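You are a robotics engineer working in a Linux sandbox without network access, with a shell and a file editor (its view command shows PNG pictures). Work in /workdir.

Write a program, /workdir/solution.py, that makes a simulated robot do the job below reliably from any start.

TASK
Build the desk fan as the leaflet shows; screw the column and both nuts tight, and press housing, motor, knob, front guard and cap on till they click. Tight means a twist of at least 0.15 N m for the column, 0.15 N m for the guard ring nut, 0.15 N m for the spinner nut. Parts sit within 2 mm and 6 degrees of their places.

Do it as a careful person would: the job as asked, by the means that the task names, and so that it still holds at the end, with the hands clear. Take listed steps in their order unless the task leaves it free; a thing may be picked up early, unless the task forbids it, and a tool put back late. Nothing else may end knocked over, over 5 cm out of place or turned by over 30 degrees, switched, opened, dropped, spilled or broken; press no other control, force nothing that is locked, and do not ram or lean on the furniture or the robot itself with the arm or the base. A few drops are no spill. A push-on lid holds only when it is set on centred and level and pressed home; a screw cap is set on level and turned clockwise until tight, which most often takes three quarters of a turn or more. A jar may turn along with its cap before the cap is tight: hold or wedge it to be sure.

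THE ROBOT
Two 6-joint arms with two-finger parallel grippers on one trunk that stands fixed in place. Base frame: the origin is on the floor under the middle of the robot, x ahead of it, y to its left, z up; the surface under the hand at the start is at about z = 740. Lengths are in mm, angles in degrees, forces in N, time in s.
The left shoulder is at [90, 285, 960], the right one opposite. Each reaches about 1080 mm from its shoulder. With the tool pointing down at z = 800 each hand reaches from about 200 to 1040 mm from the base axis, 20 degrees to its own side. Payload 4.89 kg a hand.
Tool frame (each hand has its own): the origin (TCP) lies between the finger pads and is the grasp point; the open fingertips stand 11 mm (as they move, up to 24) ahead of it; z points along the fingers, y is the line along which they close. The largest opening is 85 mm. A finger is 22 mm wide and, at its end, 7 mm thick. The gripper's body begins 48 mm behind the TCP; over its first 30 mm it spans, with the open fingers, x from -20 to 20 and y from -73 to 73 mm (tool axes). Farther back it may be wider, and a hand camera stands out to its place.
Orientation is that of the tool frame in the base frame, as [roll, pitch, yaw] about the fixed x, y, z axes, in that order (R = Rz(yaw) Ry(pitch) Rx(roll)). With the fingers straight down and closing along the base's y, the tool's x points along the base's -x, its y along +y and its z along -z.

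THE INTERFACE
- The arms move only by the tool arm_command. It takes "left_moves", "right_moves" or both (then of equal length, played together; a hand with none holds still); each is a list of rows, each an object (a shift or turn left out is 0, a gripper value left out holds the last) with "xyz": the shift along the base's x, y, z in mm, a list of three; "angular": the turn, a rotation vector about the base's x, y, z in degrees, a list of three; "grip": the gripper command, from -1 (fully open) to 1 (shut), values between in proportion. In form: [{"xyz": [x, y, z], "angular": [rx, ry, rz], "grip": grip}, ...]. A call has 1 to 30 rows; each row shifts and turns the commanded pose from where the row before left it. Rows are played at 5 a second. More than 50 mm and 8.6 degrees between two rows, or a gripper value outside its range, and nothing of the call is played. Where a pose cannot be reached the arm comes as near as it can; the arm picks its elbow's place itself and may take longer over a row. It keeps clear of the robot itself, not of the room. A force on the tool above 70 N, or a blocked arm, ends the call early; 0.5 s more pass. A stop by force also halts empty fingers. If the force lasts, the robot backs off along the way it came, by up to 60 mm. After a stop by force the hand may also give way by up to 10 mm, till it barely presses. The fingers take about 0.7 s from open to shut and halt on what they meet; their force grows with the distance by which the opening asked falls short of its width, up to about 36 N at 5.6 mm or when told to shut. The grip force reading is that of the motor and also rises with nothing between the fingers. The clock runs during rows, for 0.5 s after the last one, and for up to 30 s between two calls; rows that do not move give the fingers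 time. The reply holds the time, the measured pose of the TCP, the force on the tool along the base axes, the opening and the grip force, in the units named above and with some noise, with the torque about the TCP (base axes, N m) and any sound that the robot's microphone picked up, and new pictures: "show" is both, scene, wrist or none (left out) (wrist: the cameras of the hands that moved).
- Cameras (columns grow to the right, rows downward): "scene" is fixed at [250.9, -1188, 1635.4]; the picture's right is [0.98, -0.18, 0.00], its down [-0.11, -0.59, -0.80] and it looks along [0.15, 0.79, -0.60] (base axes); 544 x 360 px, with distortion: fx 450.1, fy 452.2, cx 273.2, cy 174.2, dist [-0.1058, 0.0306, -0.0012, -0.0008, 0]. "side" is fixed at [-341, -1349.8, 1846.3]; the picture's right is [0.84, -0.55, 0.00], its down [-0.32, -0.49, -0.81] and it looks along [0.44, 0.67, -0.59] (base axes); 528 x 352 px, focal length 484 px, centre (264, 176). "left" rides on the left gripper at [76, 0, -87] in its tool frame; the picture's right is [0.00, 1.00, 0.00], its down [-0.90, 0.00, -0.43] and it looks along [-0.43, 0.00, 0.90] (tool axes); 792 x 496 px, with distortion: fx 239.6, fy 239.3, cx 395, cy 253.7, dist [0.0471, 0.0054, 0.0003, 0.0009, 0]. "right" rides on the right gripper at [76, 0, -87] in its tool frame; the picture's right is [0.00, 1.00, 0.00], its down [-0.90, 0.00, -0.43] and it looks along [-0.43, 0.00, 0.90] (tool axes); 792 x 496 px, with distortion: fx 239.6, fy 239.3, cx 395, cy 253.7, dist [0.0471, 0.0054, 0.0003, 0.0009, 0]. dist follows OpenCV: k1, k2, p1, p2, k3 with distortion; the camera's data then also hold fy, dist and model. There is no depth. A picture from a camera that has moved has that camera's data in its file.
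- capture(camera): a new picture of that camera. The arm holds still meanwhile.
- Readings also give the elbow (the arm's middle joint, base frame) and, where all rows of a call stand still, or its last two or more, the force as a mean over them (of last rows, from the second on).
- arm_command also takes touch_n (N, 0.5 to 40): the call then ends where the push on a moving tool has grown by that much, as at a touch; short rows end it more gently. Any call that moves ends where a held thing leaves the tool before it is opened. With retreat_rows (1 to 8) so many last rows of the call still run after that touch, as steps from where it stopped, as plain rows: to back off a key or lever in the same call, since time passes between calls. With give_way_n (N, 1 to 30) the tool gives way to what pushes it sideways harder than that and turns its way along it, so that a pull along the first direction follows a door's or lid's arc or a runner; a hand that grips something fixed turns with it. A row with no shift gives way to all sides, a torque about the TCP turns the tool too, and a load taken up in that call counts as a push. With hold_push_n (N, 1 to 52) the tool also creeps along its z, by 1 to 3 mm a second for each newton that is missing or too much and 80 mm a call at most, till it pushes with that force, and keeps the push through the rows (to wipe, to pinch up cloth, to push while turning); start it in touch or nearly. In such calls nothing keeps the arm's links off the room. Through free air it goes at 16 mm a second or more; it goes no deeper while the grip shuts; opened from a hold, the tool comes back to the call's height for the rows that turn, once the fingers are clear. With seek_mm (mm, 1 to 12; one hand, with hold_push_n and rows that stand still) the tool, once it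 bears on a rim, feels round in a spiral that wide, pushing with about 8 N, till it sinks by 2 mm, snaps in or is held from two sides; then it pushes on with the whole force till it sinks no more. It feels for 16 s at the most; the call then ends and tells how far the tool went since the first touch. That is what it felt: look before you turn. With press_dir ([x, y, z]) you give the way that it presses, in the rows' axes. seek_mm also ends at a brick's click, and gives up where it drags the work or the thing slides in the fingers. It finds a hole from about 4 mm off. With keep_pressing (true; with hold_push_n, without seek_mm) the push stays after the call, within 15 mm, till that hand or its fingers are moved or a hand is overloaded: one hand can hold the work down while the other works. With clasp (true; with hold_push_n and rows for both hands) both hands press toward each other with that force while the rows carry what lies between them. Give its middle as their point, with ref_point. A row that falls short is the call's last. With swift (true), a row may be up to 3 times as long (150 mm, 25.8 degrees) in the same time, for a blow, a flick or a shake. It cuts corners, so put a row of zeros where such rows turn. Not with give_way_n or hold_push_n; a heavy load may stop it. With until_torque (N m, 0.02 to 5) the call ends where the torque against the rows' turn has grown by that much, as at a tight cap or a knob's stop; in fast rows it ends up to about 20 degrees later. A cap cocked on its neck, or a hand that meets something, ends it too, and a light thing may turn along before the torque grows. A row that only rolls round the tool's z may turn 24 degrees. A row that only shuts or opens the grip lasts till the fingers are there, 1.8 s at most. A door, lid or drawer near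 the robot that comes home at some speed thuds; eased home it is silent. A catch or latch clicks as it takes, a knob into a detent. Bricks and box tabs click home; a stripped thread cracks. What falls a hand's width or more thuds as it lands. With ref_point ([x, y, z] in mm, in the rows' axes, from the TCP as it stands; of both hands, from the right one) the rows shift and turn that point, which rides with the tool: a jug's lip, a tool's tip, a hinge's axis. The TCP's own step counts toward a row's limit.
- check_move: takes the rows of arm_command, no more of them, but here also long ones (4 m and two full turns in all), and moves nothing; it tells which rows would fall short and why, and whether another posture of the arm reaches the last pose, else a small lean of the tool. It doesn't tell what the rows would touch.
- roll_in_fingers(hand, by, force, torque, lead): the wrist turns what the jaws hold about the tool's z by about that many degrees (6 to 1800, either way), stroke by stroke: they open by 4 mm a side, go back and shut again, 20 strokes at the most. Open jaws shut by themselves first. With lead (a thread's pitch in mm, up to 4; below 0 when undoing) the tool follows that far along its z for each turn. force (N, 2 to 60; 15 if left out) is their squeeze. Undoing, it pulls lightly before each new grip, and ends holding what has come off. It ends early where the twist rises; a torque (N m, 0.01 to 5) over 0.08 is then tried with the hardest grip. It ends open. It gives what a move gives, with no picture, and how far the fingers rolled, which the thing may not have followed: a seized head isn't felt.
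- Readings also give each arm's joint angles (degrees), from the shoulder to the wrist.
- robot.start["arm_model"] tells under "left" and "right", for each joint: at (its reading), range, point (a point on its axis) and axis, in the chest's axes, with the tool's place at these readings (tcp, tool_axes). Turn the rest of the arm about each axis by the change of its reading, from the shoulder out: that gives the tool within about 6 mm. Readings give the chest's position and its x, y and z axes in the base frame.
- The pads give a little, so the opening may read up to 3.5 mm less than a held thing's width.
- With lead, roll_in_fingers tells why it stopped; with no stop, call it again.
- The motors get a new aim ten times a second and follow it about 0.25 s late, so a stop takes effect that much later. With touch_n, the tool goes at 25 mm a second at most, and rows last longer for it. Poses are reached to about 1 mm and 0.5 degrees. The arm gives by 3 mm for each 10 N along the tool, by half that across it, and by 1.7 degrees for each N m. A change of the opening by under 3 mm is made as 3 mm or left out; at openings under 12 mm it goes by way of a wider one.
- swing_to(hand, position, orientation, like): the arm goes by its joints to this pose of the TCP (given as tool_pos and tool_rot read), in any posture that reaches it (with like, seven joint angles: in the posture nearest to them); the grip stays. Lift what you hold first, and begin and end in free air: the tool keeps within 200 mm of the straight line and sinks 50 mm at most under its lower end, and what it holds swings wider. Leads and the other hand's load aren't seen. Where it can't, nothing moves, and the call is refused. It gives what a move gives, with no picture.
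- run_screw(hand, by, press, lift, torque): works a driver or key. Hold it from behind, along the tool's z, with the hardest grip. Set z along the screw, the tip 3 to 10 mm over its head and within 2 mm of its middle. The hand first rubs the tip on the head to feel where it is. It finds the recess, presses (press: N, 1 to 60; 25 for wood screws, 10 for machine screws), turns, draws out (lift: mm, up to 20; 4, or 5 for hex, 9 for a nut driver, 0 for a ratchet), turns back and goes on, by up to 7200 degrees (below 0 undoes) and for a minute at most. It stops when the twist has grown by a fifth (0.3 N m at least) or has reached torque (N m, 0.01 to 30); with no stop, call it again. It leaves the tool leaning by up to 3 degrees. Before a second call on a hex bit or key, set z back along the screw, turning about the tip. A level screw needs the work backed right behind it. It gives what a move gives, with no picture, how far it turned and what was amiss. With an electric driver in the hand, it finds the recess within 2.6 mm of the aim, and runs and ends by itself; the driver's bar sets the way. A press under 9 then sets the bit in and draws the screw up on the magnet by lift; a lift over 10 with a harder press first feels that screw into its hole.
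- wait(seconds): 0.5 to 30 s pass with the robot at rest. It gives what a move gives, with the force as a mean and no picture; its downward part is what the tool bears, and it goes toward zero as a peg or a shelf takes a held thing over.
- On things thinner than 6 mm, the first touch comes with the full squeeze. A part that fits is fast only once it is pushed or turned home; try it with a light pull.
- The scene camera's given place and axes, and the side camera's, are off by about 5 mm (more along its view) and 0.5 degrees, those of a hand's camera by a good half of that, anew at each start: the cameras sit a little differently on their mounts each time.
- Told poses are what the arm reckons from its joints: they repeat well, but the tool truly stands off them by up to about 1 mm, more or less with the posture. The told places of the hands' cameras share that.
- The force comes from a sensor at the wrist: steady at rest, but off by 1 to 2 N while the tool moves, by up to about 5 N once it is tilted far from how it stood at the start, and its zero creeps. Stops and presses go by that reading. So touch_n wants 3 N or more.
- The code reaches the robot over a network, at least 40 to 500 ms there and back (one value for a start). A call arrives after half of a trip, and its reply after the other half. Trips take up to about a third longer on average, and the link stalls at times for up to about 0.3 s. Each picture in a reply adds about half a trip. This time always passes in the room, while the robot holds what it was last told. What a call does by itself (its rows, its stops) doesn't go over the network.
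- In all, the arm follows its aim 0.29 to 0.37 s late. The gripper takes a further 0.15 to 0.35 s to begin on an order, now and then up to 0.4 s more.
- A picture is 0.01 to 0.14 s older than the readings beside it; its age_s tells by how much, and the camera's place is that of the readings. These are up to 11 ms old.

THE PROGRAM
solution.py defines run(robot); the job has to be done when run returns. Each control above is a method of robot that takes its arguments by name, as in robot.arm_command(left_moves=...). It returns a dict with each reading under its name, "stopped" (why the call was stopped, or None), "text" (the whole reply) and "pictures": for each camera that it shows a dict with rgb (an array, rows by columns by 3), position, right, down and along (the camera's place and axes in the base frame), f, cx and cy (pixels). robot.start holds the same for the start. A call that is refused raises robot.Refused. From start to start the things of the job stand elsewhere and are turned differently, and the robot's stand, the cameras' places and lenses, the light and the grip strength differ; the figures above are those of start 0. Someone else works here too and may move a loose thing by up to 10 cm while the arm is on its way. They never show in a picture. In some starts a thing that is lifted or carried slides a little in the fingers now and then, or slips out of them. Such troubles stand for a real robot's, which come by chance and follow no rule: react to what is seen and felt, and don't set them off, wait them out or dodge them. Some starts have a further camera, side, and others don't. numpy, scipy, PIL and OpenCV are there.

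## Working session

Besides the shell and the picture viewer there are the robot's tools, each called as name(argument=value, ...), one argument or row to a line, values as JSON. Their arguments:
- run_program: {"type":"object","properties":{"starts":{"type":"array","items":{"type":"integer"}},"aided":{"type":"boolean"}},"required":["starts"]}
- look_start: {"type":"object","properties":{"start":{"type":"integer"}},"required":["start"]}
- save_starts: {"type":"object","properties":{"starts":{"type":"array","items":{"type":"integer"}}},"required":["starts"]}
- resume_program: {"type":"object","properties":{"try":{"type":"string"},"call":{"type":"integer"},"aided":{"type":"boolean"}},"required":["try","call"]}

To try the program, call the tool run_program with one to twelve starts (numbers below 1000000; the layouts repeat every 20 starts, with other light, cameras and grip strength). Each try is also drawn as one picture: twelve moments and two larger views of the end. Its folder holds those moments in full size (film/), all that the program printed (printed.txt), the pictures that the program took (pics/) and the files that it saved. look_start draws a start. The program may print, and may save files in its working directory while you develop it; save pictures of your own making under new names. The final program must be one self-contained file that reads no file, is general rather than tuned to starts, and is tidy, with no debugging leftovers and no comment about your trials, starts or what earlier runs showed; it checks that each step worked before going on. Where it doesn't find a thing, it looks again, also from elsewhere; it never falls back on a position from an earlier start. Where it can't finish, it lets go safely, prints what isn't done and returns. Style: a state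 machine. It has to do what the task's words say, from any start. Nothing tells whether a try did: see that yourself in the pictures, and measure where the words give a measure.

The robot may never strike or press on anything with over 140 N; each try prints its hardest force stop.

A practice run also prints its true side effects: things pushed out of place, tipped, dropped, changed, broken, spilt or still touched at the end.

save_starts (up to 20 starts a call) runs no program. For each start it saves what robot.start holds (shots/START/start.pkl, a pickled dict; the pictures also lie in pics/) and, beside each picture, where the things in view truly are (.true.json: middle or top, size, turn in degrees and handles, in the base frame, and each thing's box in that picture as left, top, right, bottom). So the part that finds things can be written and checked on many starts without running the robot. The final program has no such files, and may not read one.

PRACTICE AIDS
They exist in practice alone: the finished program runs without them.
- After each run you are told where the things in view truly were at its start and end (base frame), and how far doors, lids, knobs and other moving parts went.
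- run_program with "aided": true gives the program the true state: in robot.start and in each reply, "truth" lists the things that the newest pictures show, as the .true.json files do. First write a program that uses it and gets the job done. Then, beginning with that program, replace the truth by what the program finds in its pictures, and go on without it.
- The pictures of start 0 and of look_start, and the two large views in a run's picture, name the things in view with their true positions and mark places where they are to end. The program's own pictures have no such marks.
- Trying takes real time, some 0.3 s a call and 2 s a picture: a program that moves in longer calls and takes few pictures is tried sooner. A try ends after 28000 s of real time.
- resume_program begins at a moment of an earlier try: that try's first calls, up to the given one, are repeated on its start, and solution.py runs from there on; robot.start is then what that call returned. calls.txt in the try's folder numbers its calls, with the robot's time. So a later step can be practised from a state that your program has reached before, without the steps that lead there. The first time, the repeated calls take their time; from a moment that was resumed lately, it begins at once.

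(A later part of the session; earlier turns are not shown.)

```bash
cd /workdir && sed -n 520,600p src/f_job.py; cat dev/z_debug.py
```

```text
        finally:
            bench.loose.remove(seated)
        if (colour_share(view, seated, seated.kind.filled) < 0.3
                or fit_outline([view], fan.kind.outline, fan.pose, (1.5,)).support < 0.68):
            raise Setback(f"the {seated.kind.name} does not show in its seat")
        if seated.kind is COVER and abs(wrap(fan.yaw - bench.fan.yaw)) > self.TWIST:
            raise Setback("the cover sits turned against the base")
        bench.fan.pose, self.fan_seen_by = fan.pose, arm
        return self.advance

    def advance(self):
        self.bench.fan = Thing(fan_after(self.done + 1), self.bench.fan.pose)
        self.begin_step(self.done + 1)
        return self.choose

    def recover(self):
        """Frees the hands, and starts to look for the part."""
        reply = self.robot.wait(seconds=1.5)
        for arm in self.arms:
            arm.read(reply)
        if not self.calibrated:
            return self.set_up
        plan, bench, self.fan_seen_by = self.plan, self.bench, None
        if plan is None:
            return self.look_for([])
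        arm, part = plan.arm, Thing(plan.load.kind, plan.arm.pose @ plan.load.held)
        if plan.thing in bench.loose:
            part = plan.thing
            bench.loose.remove(part)
            bench.shunned.append(plan.pick)
            if part.studied and part.score < Finder.SURE and self.setbacks % 3 == 0:
                self.phantoms.append(part)
        over_fan = length(part.middle - bench.fan.middle) < 75
        in_fan = over_fan and not plan.aside and self.height_of_load() < self.step.entry
        if arm.load and not (in_fan and self.step.fixing != "lay" and self.is_fast(arm)):
            if in_fan:
                arm.follow([arm.pose.raised(self.step.entry + 8 - self.height_of_load())], 8)
            aside = bench.spot_for(arm, arm.load, plan.aside.pose.axes[2] if plan.aside else UP, arm.pose)
            if aside is None:
                raise Setback(f"there is no place for the {arm.load.kind.name}")
            return self.set_down(arm, aside)
        arm.unload()
        arm.open(max(plan.load.width + 8, arm.gap))
        if arm.pose.at[2] < self.SURVEY_HEIGHT:
            arm.follow([backed_off(arm.pose, 40)], 10)
        leads = [part.middle + 15 * UP]
        if part.kind is self.step.kind and (self.fixed or length(part.middle - bench.fan.middle) < 130):
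            leads.insert(0 if over_fan or self.fixed else 1, self.seat.at + 15 * UP)
            rises = np.linspace(0, self.step.entry - self.step.home + part.kind.reach / 2, 3)
            bench.suspects = [Thing(part.kind, self.seat.raised(rise)) for rise in rises]
        return self.look_for(leads, part.kind)

    def finish(self):
        """Lets go, takes the hands clear and tells what is not done."""
        for arm in self.arms:
            try:
                if arm.load:
                    arm.feel([arm.pose.raised(TABLE - arm.pose.at[2])], 4, 4)
                    arm.open(arm.gap + 12)
                self.park(arm)
            except (Setback, self.robot.Refused) as setback:
                print(f"the {arm.side} hand stays where it is: {setback}")
        missing = [step.kind.name for step in STEPS[self.done:]]
        print("not fitted: " + ", ".join(missing) if missing else "the fan is built")


def run(robot):
    Job(robot).run()


# ---- development only
import json as _json, pickle as _pickle, time as _time, os as _os, sys as _sys, glob as _glob, traceback as _tb
_D=dict(n=0,t=0,calls=0,truth={})
_TN={'fan':'desk fan base','motor':'desk fan motor'}
def _r(v,k=1): return np.round(np.asarray(v,float),k).tolist()
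def _log(*a):
    with open('log.txt','a') as f: print(*a,file=f)
def _note(reply):
    _D['t']=reply.get('time',_D['t']); _D['calls']+=1
    if 'truth' in reply and reply.get('pictures'):
        for n in {t['name'] for t in reply['truth']}: _D['truth'][n]=[dict(t,seen=_D['n']+1) for t in reply['truth'] if t['name']==n]
def _truth(name,at):
    c=_D['truth'].get(_TN.get(name,name))
    return c and min(c,key=lambda t:length(np.subtract(t['centre'][:2],at[:2])))
def _true(name,at):
    t=_truth(name,at)
    return f"err {_r(at-t['centre'])} tyaw {t['yaw']} tilt {t['tilt']} foot {t['foot_top_z'][0]}" if t else ''
class _Robot:
    def __init__(s,r): s.r=r; s.start=r.start; s.Refused=r.Refused
    def __getattr__(s,n):
        def f(**k):
            reply=getattr(s.r,n)(**k); _note(reply)
            ex=[l[:150] for l in reply['text'].split('\n') if l.strip() and not l.startswith(('time','left_','right_','chest','left joints','right joints','truth','picture'))]
            o={a:b for a,b in k.items() if not a.endswith('_moves')}; h='left' if 'left_moves' in k else 'right'
            if n=='check_move' and ('short' in reply['text'] or not _D.get('cm')): _D['cm']=1; _log('      check',reply['text'].split('truth')[0][:200])
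            if n=='arm_command' and (ex or set(o)-{'show'} or 'grip' in k[h+'_moves'][0]):
                _log(f"      c{_D['calls']} {h[0]} {len(k[h+'_moves'])}x {o} p{reply[h+'_tool_pos']} r{reply[h+'_tool_rot']} F{reply[h+'_force']} T{reply[h+'_wrist_torque']} g{reply[h+'_finger_gap']}",*ex)
            for h,p in (reply.get('pictures') or {}).items(): _D['pic']=p
            return reply
        return f
_look=Arm.look
def look(self):
    v=_look(self); _D['n']+=1; v.name=f"v{_D['n']:03d}"; v.n=_D['n']
    cv2.imwrite(v.name+'.png',_D['pic']['rgb'][...,::-1],[cv2.IMWRITE_PNG_COMPRESSION,1]); d={k:(x.tolist() if hasattr(x,'tolist') else x) for k,x in _D['pic'].items() if k!='rgb'}
    d.update(tool_at=v.tool.at.tolist(),tool_axes=v.tool.axes.tolist(),gap=v.gap,side=self.side,mount=self.eye.mount.tolist(),grey=self.eye.grey.tolist(),load=self.load and [self.load.kind.name,self.load.held.at.tolist(),self.load.held.axes.tolist()],done=_D['job'].done,truth=_D['truth'])
    _json.dump(d,open(v.name+'.json','w')); return v
Arm.look=look
_locate=locate
def locate(view,thing,*a):
    f=_locate(view,thing,*a)
    if a==(20,): return f
    g=f or thing; ft=fit_outline([view],g.kind.outline,g.pose,(1.5,))
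    _log(f"    {view.name} locate {thing.kind.name} {'ok' if f else 'NONE'} at {_r(g.middle[:2])} yaw {rotation_vector(g.pose.axes)[2]:.1f} moved {length(g.middle-thing.middle):.1f} sup {ft.support:.2f} sight {ft.in_sight:.2f} col {colour_share(view,g,g.kind.filled):.2f}/{colour_share(view,g,g.kind.empty):.2f}",_true(thing.kind.name,g.centre))
    return f
_hs=slide_between
def slide_between(a,view):
    self=_D['job']; arm=self.plan.arm; f=_hs(a,view)
    _log(f"    {view.name} slide {f:.1f} gap {arm.gap}",_true(arm.load.kind.name,(arm.pose@arm.load.held).place(arm.load.kind.centre))); return f
_tw=twist_between
def twist_between(*a): f=_tw(*a); _log('    twist',f); return f
_cal=Job.calibrate
def calibrate(self,arm): _cal(self,arm); _log('    mount',arm.side,_r(arm.eye.mount,2))
Job.calibrate=calibrate
_ts=Job.take_stock
def take_stock(self,views):
    r=_ts(self,views); _log('    stock',[(t.kind.name[-6:],int(t.tilt),_r(t.middle[:2],0),round(float(t.score),2)) for t in self.bench.things()]); return r
Job.take_stock=take_stock
def _pack(t): return (t.kind.name,t.pose.at,t.pose.axes)
def _snap(self):
    b=self.bench; r=b.room
    return dict(done=self.done,eyes=[(a.eye.mount,a.eye.grey) for a in self.arms],room=(r.front,r.left,r.easel.at,r.easel.axes,[_pack(t) for t in r.strangers]),fan=_pack(b.fan),loose=[_pack(t) for t in b.loose])
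def _case(views,kind,spot):
    _pickle.dump(dict(_snap(_D['job']),views=[v.n for v in views],kind=kind.name,spot=spot,truth=_D['truth'].get(_TN.get(kind.name,kind.name))),open(f"case_{_D['n']:03d}.pkl",'wb'))
_fp=Job.find_part
def find_part(self,views,kind,spot):
    near=_sys._getframe(1).f_code.co_name!='sweep'
    if near: _case(views,kind,spot)
    f=_fp(self,views,kind,spot)
    if near or f and f.score>0.45: _log(f"    {'case' if near else 'tile'}_{_D['n']:03d} {kind.name} {len(views)} views spot {_r(spot,0)}",f"FOUND {_r(f.centre,0)} t{f.tilt:.0f} score {f.score:.2f} {_true(kind.name,f.centre)}" if f else f"NONE {_true(kind.name,spot)}")
    return f
Job.find_part=find_part
def _state(name):
    f=getattr(Job,name)
    def g(self):
        if name=='choose': _pickle.dump(_snap(self),open(f"state_{_D['calls']}.pkl",'wb'))
        x=''
        if self.plan and name in('release','press','screw','tighten'): x=f'h {self.height_of_load():.1f} (start {self.step.start} home {self.step.home})'
        if name=='choose' and self.done and self.setbacks+self.moves_aside==0: k=STEPS[self.done-1].kind.name; x='now '+str([(t['centre'],t['tilt']) for t in _D['truth'].get(_TN.get(k,k),[])])
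        if name=='pick': p=self.plan; x=f"{p.arm.side} {p.thing.kind.name} tilt {angle_between(-p.pick.axes[:,2],UP):.0f} aside {p.aside and (_r(p.aside.middle,0),int(p.aside.tilt))}"
        _log(f"[{self.done}] {name} c{_D['calls']} t{_D['t']:.0f} real {_time.time()-_D['t0']:.0f} {x}")
        try: return f(self)
        except Setback as e: _log('  SETBACK',e); raise
    g.__name__=name; setattr(Job,name,g)
for _n in _STATES: _state(_n)
def _make(robot):
    _D['t0']=_time.time(); job=_D['job']=Job(_Robot(robot))
    if _RESUME:
        s=_pickle.load(open(_RESUME,'rb')); job.done=s['done']; job.calibrated=True; K={k.name:k for k in [st.kind for st in STEPS]+[STRANGER,fan_after(job.done)]}
        un=lambda p:Thing(K[p[0]],Pose(p[1],p[2]))
        for a,(m,g) in zip(job.arms,s['eyes']): a.eye.mount,a.eye.grey=m,g
        r=s['room']; job.bench.room=Room(r[0],r[1],Pose(r[2],r[3]),220.,[un(p) for p in r[4]]); job.bench.fan=un(s['fan']); job.bench.loose=[un(p) for p in s['loose']]
        job.set_up=job.choose
    return job
def run(robot): _make(robot).run()
```

run_program(
  starts=[45],
  aided=true,
)

```text
start 45: the program ran to its end; ended at 1293 s after 652 calls; force stops 0; side effects: none; picture: runs/044_start45/film.png
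truly, at the start (base frame, mm): desk fan base middle [584.0, 37.0, 769.0], turned 31.0 degrees; ballast weight middle [746.0, 101.0, 751.0], turned -128.0 degrees; ballast weight middle [667.0, 170.0, 751.0], turned 15.0 degrees; battery pack middle [607.0, 205.0, 751.0], turned -136.0 degrees; speed switch middle [783.0, -79.0, 759.0], turned -25.0 degrees; base cover middle [853.0, 151.0, 755.0], turned 0.0 degrees; rear guard middle [822.0, 364.0, 760.0], turned -106.0 degrees; propeller middle [836.0, -181.0, 752.0], turned -160.0 degrees; column middle [677.0, 356.0, 754.0], turned 53.0 degrees; speed knob middle [734.0, -72.0, 747.0], turned -54.0 degrees; motor housing middle [655.0, -104.0, 770.0], turned -161.0 degrees; desk fan motor middle [644.0, -246.0, 754.0], turned -34.0 degrees; guard ring nut middle [659.0, -329.0, 746.0], turned -38.0 degrees; spinner nut middle [787.0, -287.0, 749.0], turned -80.0 degrees; front guard middle [804.0, -404.0, 767.0], turned -82.0 degrees; hub cap middle [786.0, 7.0, 747.0], turned -101.0 degrees
truly, at the end (base frame, mm): desk fan base middle [588.0, 41.0, 769.0], turned 29.0 degrees; ballast weight middle [616.0, 56.0, 755.0], turned -151.0 degrees; ballast weight middle [561.0, 26.0, 755.0], turned -151.0 degrees; battery pack middle [573.0, 70.0, 755.0], turned -152.0 degrees; speed switch middle [606.0, 10.0, 763.0], turned -152.0 degrees; base cover middle [589.0, 41.0, 769.0], turned 29.0 degrees; rear guard middle [589.0, 42.0, 904.0], turned -143.0 degrees; propeller middle [588.0, 39.0, 924.0], turned -159.0 degrees; column middle [588.0, 41.0, 817.0], turned -140.0 degrees; speed knob middle [606.0, 10.0, 782.0], turned -99.0 degrees; motor housing middle [588.0, 41.0, 869.0], turned -151.0 degrees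; desk fan motor middle [588.0, 41.0, 910.0], turned 127.0 degrees; guard ring nut middle [588.0, 41.0, 893.0], turned -25.0 degrees; spinner nut middle [588.0, 41.0, 945.0], turned -77.0 degrees; front guard middle [589.0, 42.0, 945.0], turned -48.0 degrees; hub cap middle [589.0, 42.0, 970.0], turned -97.0 degrees
inspect: the motor is not where it was
the fan is built
```

```bash
cd /workdir && cat src/a_geometry.py src/b_parts.py
```

```text
"""Builds the desk fan of the leaflet with two arms and their hand cameras.

Lengths are in mm, angles in degrees, forces in N; places are in the base frame.
A part's own frame has its origin in the middle of its foot and z up, as it sits in the fan.
"""
from copy import copy
from dataclasses import dataclass, replace
from functools import lru_cache
from itertools import chain, islice, product

import cv2
import numpy as np
from scipy.ndimage import maximum_filter1d
from scipy.spatial.transform import Rotation

TABLE = 740.0
UP = np.array([0.0, 0.0, 1.0])
FINGERS_DOWN = np.diag([-1.0, 1.0, -1.0])
CAMERA_IN_TOOL = np.array([76.0, 0.0, -87.0])
FULL_GAP = 85.0
SIDES = ("left", "right")
BATCH = 4000                # so many places or poses are worked on at a time


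# ---------------------------------------------------------------- geometry

def turn(vector):
    """Rotation matrix of a rotation vector in degrees."""
    return cv2.Rodrigues(np.radians(np.asarray(vector, float)))[0]


def turn_z(angle):
    return turn([0.0, 0.0, angle])


def rotation_vector(matrix):
    return Rotation.from_matrix(matrix).as_rotvec(degrees=True)


def wrap(angle, period=360.0):
    return (angle + period / 2) % period - period / 2


def length(vector):
    return float(np.linalg.norm(vector))


def unit(vector):
    return vector / (np.linalg.norm(vector, axis=-1, keepdims=True) + 1e-9)


def angle_between(first, second):
    """Of unit vectors."""
    return np.degrees(np.arccos(np.clip((first * second).sum(-1), -1, 1)))


def tip_ahead(gap):
    """How far the fingertips stand ahead of the TCP at this opening."""
    return float(np.interp(gap, [0, 9, 16, 28, 45, 56, 70, 85],
                           [24.1, 24.6, 24.8, 24.1, 22.3, 19.9, 16.6, 11.1]))


@dataclass(frozen=True)
class Pose:
    """A place and the axes there; or a row of many."""
    at: np.ndarray
    axes: np.ndarray

    def __matmul__(self, other):
        return Pose(self.place(other.at), self.axes @ other.axes)

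    def __getitem__(self, chosen):
        return Pose(self.at[chosen], self.axes[chosen])

    def batches(self):
        return (self[first:first + BATCH] for first in range(0, len(self.at), BATCH))

    def place(self, points):
        return np.asarray(points, float) @ self.axes.T + self.at

    def place_each(self, points):
        """The points as each pose of a row places them."""
        return points @ self.axes.swapaxes(-1, -2) + self.at[..., None, :]

    def local(self, points):
        return (np.asarray(points, float) - self.at) @ self.axes

    def inverse(self):
        return Pose(-self.at @ self.axes, self.axes.T)

    def shifted(self, shift):
        return Pose(self.at + shift, self.axes)

    def raised(self, height):
        return self.shifted(height * UP)

    def spun(self, angle):
        return Pose(self.at, turn_z(angle) @ self.axes)


def upright(x, y, z, yaw=0.0):
    return Pose(np.array([x, y, z], float), turn_z(yaw))


def row_of(poses):
    return Pose(*map(np.array, zip(*((pose.at, pose.axes) for pose in poses))))


# ---------------------------------------------------------------- the parts

# An outline's points lie on a plain edge, on the ridge of a thin wall, or on the top or the foot
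# of an outer wall. A top is used where its wall faces away from the camera, a foot where it faces it.
# A line along a round wall shows only where the wall turns away.
EDGE, RIDGE, TOP, FOOT, WALL = range(5)


@dataclass(frozen=True)
class Outline:
    """Points with tangents (anticlockwise from above) along the lines that a part shows."""
    points: np.ndarray
    tangents: np.ndarray
    roles: np.ndarray

    def __add__(self, other):
        return Outline(np.vstack([self.points, other.points]),
                       np.vstack([self.tangents, other.tangents]),
                       np.concatenate([self.roles, other.roles]))

    def placed(self, pose):
        return Outline(pose.place(self.points), self.tangents @ pose.axes.T, self.roles)

    def only(self, chosen):
        return Outline(self.points[chosen], self.tangents[chosen], self.roles[chosen])


def circle(radius, z, role=EDGE, y=0.0, count=None):
    angles = np.linspace(0, 2 * np.pi, count or int(np.clip(2.6 * radius, 12, 90)), endpoint=False)
    cos, sin = np.cos(angles), np.sin(angles)
    return Outline(np.c_[radius * cos, y + radius * sin, np.full_like(cos, z)],
                   np.c_[-sin, cos, 0 * cos], np.full(len(cos), role))


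def line(start, end, role=EDGE):
    start, end = np.array(start, float), np.array(end, float)
    span = length(end - start)
    steps = np.linspace(2, span - 2, int(np.clip(span / 2.2, 3, 16)))
    tangent = (end - start) / span
    return Outline(start + steps[:, None] * tangent, np.tile(tangent, (len(steps), 1)),
                   np.full(len(steps), role))


def rectangle(size_x, size_y, z, role=EDGE):
    corners = [(i * size_x / 2, j * size_y / 2, z) for i, j in ((1, 1), (-1, 1), (-1, -1), (1, -1))]
    return joined(line(corners[k - 1], corners[k], role) for k in range(4))


def drum(radius, low, high):
    return circle(radius, high, TOP) + circle(radius, low, FOOT)


def box(size_x, size_y, high):
    return rectangle(size_x, size_y, high, TOP) + rectangle(size_x, size_y, 0, FOOT)


def joined(outlines):
    first, *rest = outlines
    return sum(rest, first)


@dataclass(frozen=True)
class Block:
    """An upright box (half sizes a, b), cylinder (radius) or ring (and inner) between two heights."""
    low: float
    high: float
    radius: float = 0.0
    inner: float = 0.0
    a: float = 0.0
    b: float = 0.0
    x: float = 0.0
    y: float = 0.0
    solid: bool = True      # else it is the room that spokes or blades take up

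    def distance(self, points):
        x, y = np.abs(points[..., 0] - self.x) - self.a, np.abs(points[..., 1] - self.y) - self.b
        across = np.hypot(np.maximum(x, 0), np.maximum(y, 0)) + np.minimum(np.maximum(x, y), 0)
        across = np.maximum(across - self.radius, self.inner - across if self.inner else -np.inf)
        along = np.maximum(points[..., 2] - self.high, self.low - points[..., 2])
        return np.hypot(np.maximum(across, 0), np.maximum(along, 0)) + np.minimum(np.maximum(across, along), 0)

    def points(self):
        """Points round the block, and across it where it is wide."""
        if self.radius:
            flat = np.vstack([circle(radius, 0, count=24 if radius > 35 else 12).points
                              for radius in np.arange(self.radius, self.inner, -22)])
        else:
            flat = np.array(list(product((-self.a, 0, self.a), (-self.b, 0, self.b), (0,))))
        levels = np.linspace(self.low, self.high, 2 + int((self.high - self.low) // 25))
        return np.vstack([flat + (self.x, self.y, z) for z in levels])

    def lines(self):
        """Its edges, and lines along a round wall."""
        if self.radius:
            rims = [circle(radius, z) for radius in {self.radius, self.inner} - {0} for z in (self.low, self.high)]
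            feet, role = circle(self.radius, self.low, count=24).points, WALL
        else:
            rims = [rectangle(2 * self.a, 2 * self.b, z) for z in (self.low, self.high)]
            feet, role = np.array(list(product((-self.a, self.a), (-self.b, self.b), (self.low,)))), EDGE
        return joined(rims + [line(foot, (*foot[:2], self.high), role) for foot in feet if self.high - self.low > 5])

    def grown(self, by):
        return replace(self, low=self.low - by, high=self.high + by, radius=self.radius and self.radius + by,
                       inner=self.inner and self.inner - by, a=self.a and self.a + by, b=self.b and self.b + by)

    def placed(self, pose):
        """The block at an upright pose that is turned by a multiple of 90 degrees."""
        a, b, _ = np.abs(pose.axes @ (self.a, self.b, 0))
        x, y, z = pose.at
        return replace(self, low=self.low + z, high=self.high + z, a=a, b=b, x=x, y=y)


def cage(low, high, radius, inner=0.0):
    return Block(low, high, radius, inner, solid=False)


@dataclass(frozen=True)
class Grip:
    """Fingers from above that close along the part's y, their tips centred on a point of it."""
    width: float
    tips: tuple


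@dataclass(frozen=True)
class Stance:
    """One way in which a part rests on the table, and how it looks then (in its own frame)."""
    rest: Pose
    outline: Outline
    filled: np.ndarray      # points that show the part's colour
    empty: np.ndarray       # points that do not
    period: float           # the turn after which it looks the same; 0 if it is round


@dataclass(eq=False)
class Kind:
    name: str
    colour: str
    blocks: list
    outline: Outline
    filled: Outline
    empty: Outline
    grip: Grip = None       # by which it is fitted
    period: float = 0.0
    holes: tuple = ()       # outlines of their mouths
    reversible: bool = False
    clarity: float = 0.26   # the strength of its edges in a picture

    def __post_init__(self):
        self.hull = np.vstack([block.points() for block in self.blocks])
        self.height = max(block.high for block in self.blocks)
        self.reach = np.linalg.norm(self.hull[:, :2], axis=1).max()
        self.centre = self.height / 2 * UP
        self.girth = np.hypot(self.reach, self.height / 2)
        self.tumbles = self.reach < 31          # whether it can rest on its side
        self.stances = [Stance(upright(0, 0, 0), self.outline, self.filled.points, self.empty.points, self.period)]
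        if self.tumbles and not self.period and self.height > self.reach:
            self.stances.append(self.lying_round())

    def distance(self, points, solid=False):
        return np.min([block.distance(points) for block in self.blocks if block.solid or not solid], axis=0)

    def resting(self, up):
        """Its pose on the level z = 0, with its centre over the origin and this way of its own up."""
        about = np.cross(up, UP)
        axes = turn(angle_between(up, UP) * (unit(about) if length(about) > 1e-6 else np.array([0, 1, 0])))
        return Pose(-axes @ self.centre * (1, 1, 0) - (self.hull @ up).min() * UP, axes)

    def lying_round(self):
        """On its side, with its own -x up."""
        body = self.blocks[0]
        sides = [line((0, s * b.radius, b.low), (0, s * b.radius, b.high))
                 for b in self.blocks for s in (-1, 1) if b.high - b.low > 6]
        ends = [circle(body.radius, z) for z in (body.low, body.high)]
        ends = [end.only(end.points[:, 0] < -0.4 * body.radius) for end in ends]
        filled = [(-0.8 * body.radius, y * body.radius, z) for y in (-0.5, 0, 0.5)
                  for z in np.linspace(3, body.high - 3, 6)]
        filled += [(-0.8 * b.radius, 0, z) for b in self.blocks[1:] if b.radius > 5
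                   for z in np.linspace(b.low + 4, b.high - 2, 6)]
        empty = [(0, s * (b.radius + 5), z) for b in self.blocks for s in (-1, 1)
                 for z in np.linspace(b.low + 3, b.high - 1, 4)]
        empty += [(0, y, z) for y in (-5, 0, 5) for z in (-7, self.height + 6)]
        rest = self.resting(np.array([-1.0, 0, 0]))
        return Stance(rest, joined(sides + ends), np.array(filled), np.array(empty), 360)


WEIGHT = Kind("ballast weight", "grey", [Block(0, 22, a=8, b=28)],
              box(16, 56, 22), rectangle(8, 48, 22), rectangle(30, 70, 22), Grip(56, (-3, 0, 13)), 180,
              reversible=True, clarity=0.28)
SWITCH = Kind("speed switch", "black", [Block(0, 22, a=10, b=10), Block(22, 39, 3)],
              box(20, 20, 21) + circle(2.5, 39, TOP), rectangle(15, 15, 22), rectangle(36, 36, 22),
              Grip(20, (3, 0, 13.5)), 90, clarity=0.165)
BATTERY = Kind("battery pack", "blue", [Block(0, 22, a=10, b=17)],
               box(20, 34, 21), rectangle(14, 28, 22), rectangle(32, 46, 22), Grip(34, (8, 0, 14.5)), 180,
               reversible=True, clarity=0.21)
COVER = Kind("base cover", "beige", [Block(0, 20, 62), Block(20, 30, 18.5)],
             circle(62, 19.5, TOP) + circle(10.25, 30) + circle(4, 20, y=-36, count=30),
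             circle(52, 20) + circle(26, 20), circle(68, 20) + circle(6, 30) + circle(2, 20, y=-36, count=50),
             Grip(37, (0, 0, 22)), 360, (circle(10.25, 30), circle(4, 20, y=-36, count=30)), clarity=0.3)
KNOB = Kind("speed knob", "teal", [Block(0, 15, 11)],
            drum(11, 0, 14.5), circle(7, 15), circle(16, 15), Grip(22, (0, 0, 3)), holes=(circle(3.2, 0),))
COLUMN = Kind("column", "teal", [Block(0, 55, 14), Block(55, 66, 8)],
              drum(14, 0, 55), circle(11, 55) + circle(5, 66), circle(20, 55), Grip(28, (0, 0, 36)),
              holes=(circle(4, 0),))
HOUSING = Kind("motor housing", "beige",
               [Block(0, 17, 15.5), cage(17, 34, 15.5), Block(34, 43, 20), Block(43, 46, 28), Block(46, 60, 18, 14.3)],
               drum(28, 43, 46) + circle(14.3, 60), circle(24, 46), circle(34, 46), Grip(36, (0, 0, 48)),
               holes=(circle(8, 0),), clarity=0.22)
MOTOR = Kind("motor", "brown", [Block(0, 36, 14), Block(36, 76, 2.5)],
             drum(13.4, 0, 36), circle(10, 36), circle(20, 36), Grip(28, (0, 0, 28.5)), clarity=0.16)
REAR_GUARD = Kind("rear guard", "beige",
                  [Block(0, 3, 31, 18.6), Block(29, 40, 71.5, 67.5), Block(29, 34, 74, 71.5),
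                   cage(0, 12, 50, 31), cage(4, 27, 74, 50)],
                  circle(74, 34, TOP) + circle(31, 3) + circle(18.6, 3),
                  circle(69.7, 40) + circle(25, 3), circle(81, 34) + circle(11, 3), Grip(5.5, (0, 70.5, 28.8)))
RING_NUT = Kind("guard ring nut", "teal", [Block(0, 13, 24.5, 18.2)], drum(24.2, 0, 13) + circle(18.2, 13),
                circle(21.3, 13), circle(30, 13) + circle(9, 13) + circle(11, 13), Grip(49, (0, 0, 3)), reversible=True,
                clarity=0.3)
PROPELLER = Kind("propeller", "teal", [cage(0, 14, 58), Block(0, 24, 16)],
                 circle(15.5, 24, TOP) + circle(3, 24), circle(10, 24) + circle(38, 7), circle(66, 7),
                 Grip(32, (0, 0, 16)), holes=(circle(3, 24),), clarity=0.2)
SPINNER = Kind("spinner nut", "beige", [Block(0, 14, 13), Block(14, 18, 10.3)],
               drum(13, 0, 14), circle(8, 18), circle(18, 18), Grip(26, (0, 0, 3)), holes=(circle(3.2, 0),),
               clarity=0.3)
FRONT_GUARD = Kind("front guard", "beige", [Block(0, 11, 75, 70), cage(11, 42, 75), Block(42, 54, 19)],
                   drum(74.75, 0, 11) + circle(19, 54, TOP), circle(72.5, 11) + circle(14, 54) + circle(8, 54),
                   circle(81, 11), Grip(38, (0, 0, 45)), clarity=0.18)
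CAP = Kind("hub cap", "teal", [Block(0, 11.2, 22), cage(11.2, 13, 20)],
           drum(21.9, 0, 11.5), circle(17, 13) + circle(8, 13), circle(27, 13), Grip(44, (0, 0, 3)),
           holes=(circle(19.3, 0),))
STRANGER = Kind("thing of another job", "yellow", [Block(0, 50, 32)], circle(25, 30), circle(15, 30), circle(35, 30))


@dataclass(frozen=True)
class Step:
    """One part's way into the fan. Heights are those of the part's foot above the table."""
    kind: Kind
    fixing: str             # "lay", "click" or "screw"
    entry: float            # above this it can touch nothing
    start: float            # where it rests before it is pressed or turned
    home: float
    radius: float = 0.0     # of a seat beside the fan's axis
    bearing: float = 0.0

    def seat(self, height):
        return upright(0, 0, height, self.bearing) @ upright(self.radius, 0, 0)


STEPS = [
    Step(WEIGHT, "lay", 13, 4, 4, 32, 0),
    Step(WEIGHT, "lay", 13, 4, 4, 32, 180),
    Step(SWITCH, "lay", 13, 4, 4, 36, -90),
    Step(BATTERY, "lay", 13, 4, 4, 33, 90),
    Step(COVER, "lay", 44, 14, 14),
    Step(KNOB, "click", 43, 35.5, 34, 36, -90),
    Step(COLUMN, "screw", 58, 47.3, 44),
    Step(HOUSING, "click", 110, 100.5, 99),
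    Step(MOTOR, "click", 159, 133, 132),
    Step(REAR_GUARD, "lay", 170, 144, 144),
    Step(RING_NUT, "screw", 170, 157, 147),
    Step(PROPELLER, "lay", 208, 172, 172),
    Step(SPINNER, "screw", 208, 202, 196),
    Step(FRONT_GUARD, "click", 186, 179.2, 178),
    Step(CAP, "click", 232, 224.3, 223.4),
]


def fan_after(count):
    """The fan as one part, when so many steps are done."""
    done = STEPS[:count]
    blocks = [Block(0, 4, 62), cage(4, 12, 55), Block(4, 19.5, 62, 54.7), Block(4, 43, 10), Block(43, 58, 4)]
    blocks += [block.placed(step.seat(step.home)) for step in done for block in step.kind.blocks]
    post = circle(3.5, 58, TOP)
    if count < 5:
        pockets = [rectangle(2 * s.kind.blocks[0].a + 4.2, 2 * s.kind.blocks[0].b + 4.2, 12.2, RIDGE).placed(s.seat(0))
                   for s in STEPS[count:4]]
        tops = [s.kind.outline.only(s.kind.outline.roles == TOP).placed(s.seat(s.home)) for s in done]
        outline = joined([circle(62, 14, TOP), circle(54.7, 19.5), post] + pockets + tops)
        return Kind("fan", "beige", blocks, outline, circle(58, 19) + circle(14, 6), circle(68, 14), period=360)
    lid, bore, guard = circle(62, 33.5, TOP, count=60), circle(10.25, 44), circle(74, 178, TOP, count=60)
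    motor, shaft = circle(13.4, 168, TOP), circle(2.5, 208, TOP)
    outline = [lid + bore + post + circle(2.5, 43, TOP, -36, 30),
               lid + bore + post + circle(11, 48.5, TOP, -36),
               lid + circle(14, 99, TOP),
               lid + circle(14.3, 159),
               lid + motor + shaft,
               guard + motor + shaft,
               guard + circle(24.2, 160, TOP) + motor + shaft,
               guard + circle(15.5, 196, TOP) + shaft,
               guard + circle(13, 210, TOP),
               circle(74.75, 189, TOP) + circle(19, 232, TOP),
               circle(74.75, 189, TOP) + circle(21.9, 235, TOP)][count - 5]
    if count < 7:
        empty = circle(68, 34) + circle(2, 38, y=-36, count=60)
        return Kind("fan", "beige", blocks, outline, circle(54, 34), empty, period=360)
    if count < 10:
        return Kind("fan", "beige", blocks, outline, circle(54, 34), circle(68, 34))
    top, seat = done[-1].kind, done[-1].seat(done[-1].home)
    return Kind("fan", top.colour, blocks, outline, top.filled.placed(seat), top.empty.placed(seat))


@dataclass(eq=False)
class Thing:
    """A part at the place where it was last seen."""
    kind: Kind
    pose: Pose
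    score: float = 0.0
    studied: bool = False   # whether it was seen from all round

    @property
    def centre(self):
        return self.pose.place(self.kind.centre)

    @property
    def middle(self):
        """The point of the table under its centre."""
        return self.centre * (1, 1, 0) + TABLE * UP

    @property
    def tilt(self):
        return angle_between(self.pose.axes[:, 2], UP)

    @property
    def yaw(self):
        return np.degrees(np.arctan2(*self.pose.axes[1::-1, 0]))

    @property
    def stands(self):
        """Whether it is upright on the table."""
        return self.tilt < 1 and abs(self.pose.at[2] - TABLE) < 1

    def hull(self):
        return self.pose.place(self.kind.hull)

    def distance(self, points):
        return self.kind.distance(self.pose.local(points))

    def overlaps(self, other):
        """Whether the two would have to lie in one place."""
        if length(self.middle - other.middle) > 160:
            return False
        hulls = [cv2.convexHull(thing.hull()[:, :2].astype(np.float32)) for thing in (self, other)]
        return cv2.intersectConvexConvex(*hulls)[0] > 0.3 * min(map(cv2.contourArea, hulls))
```

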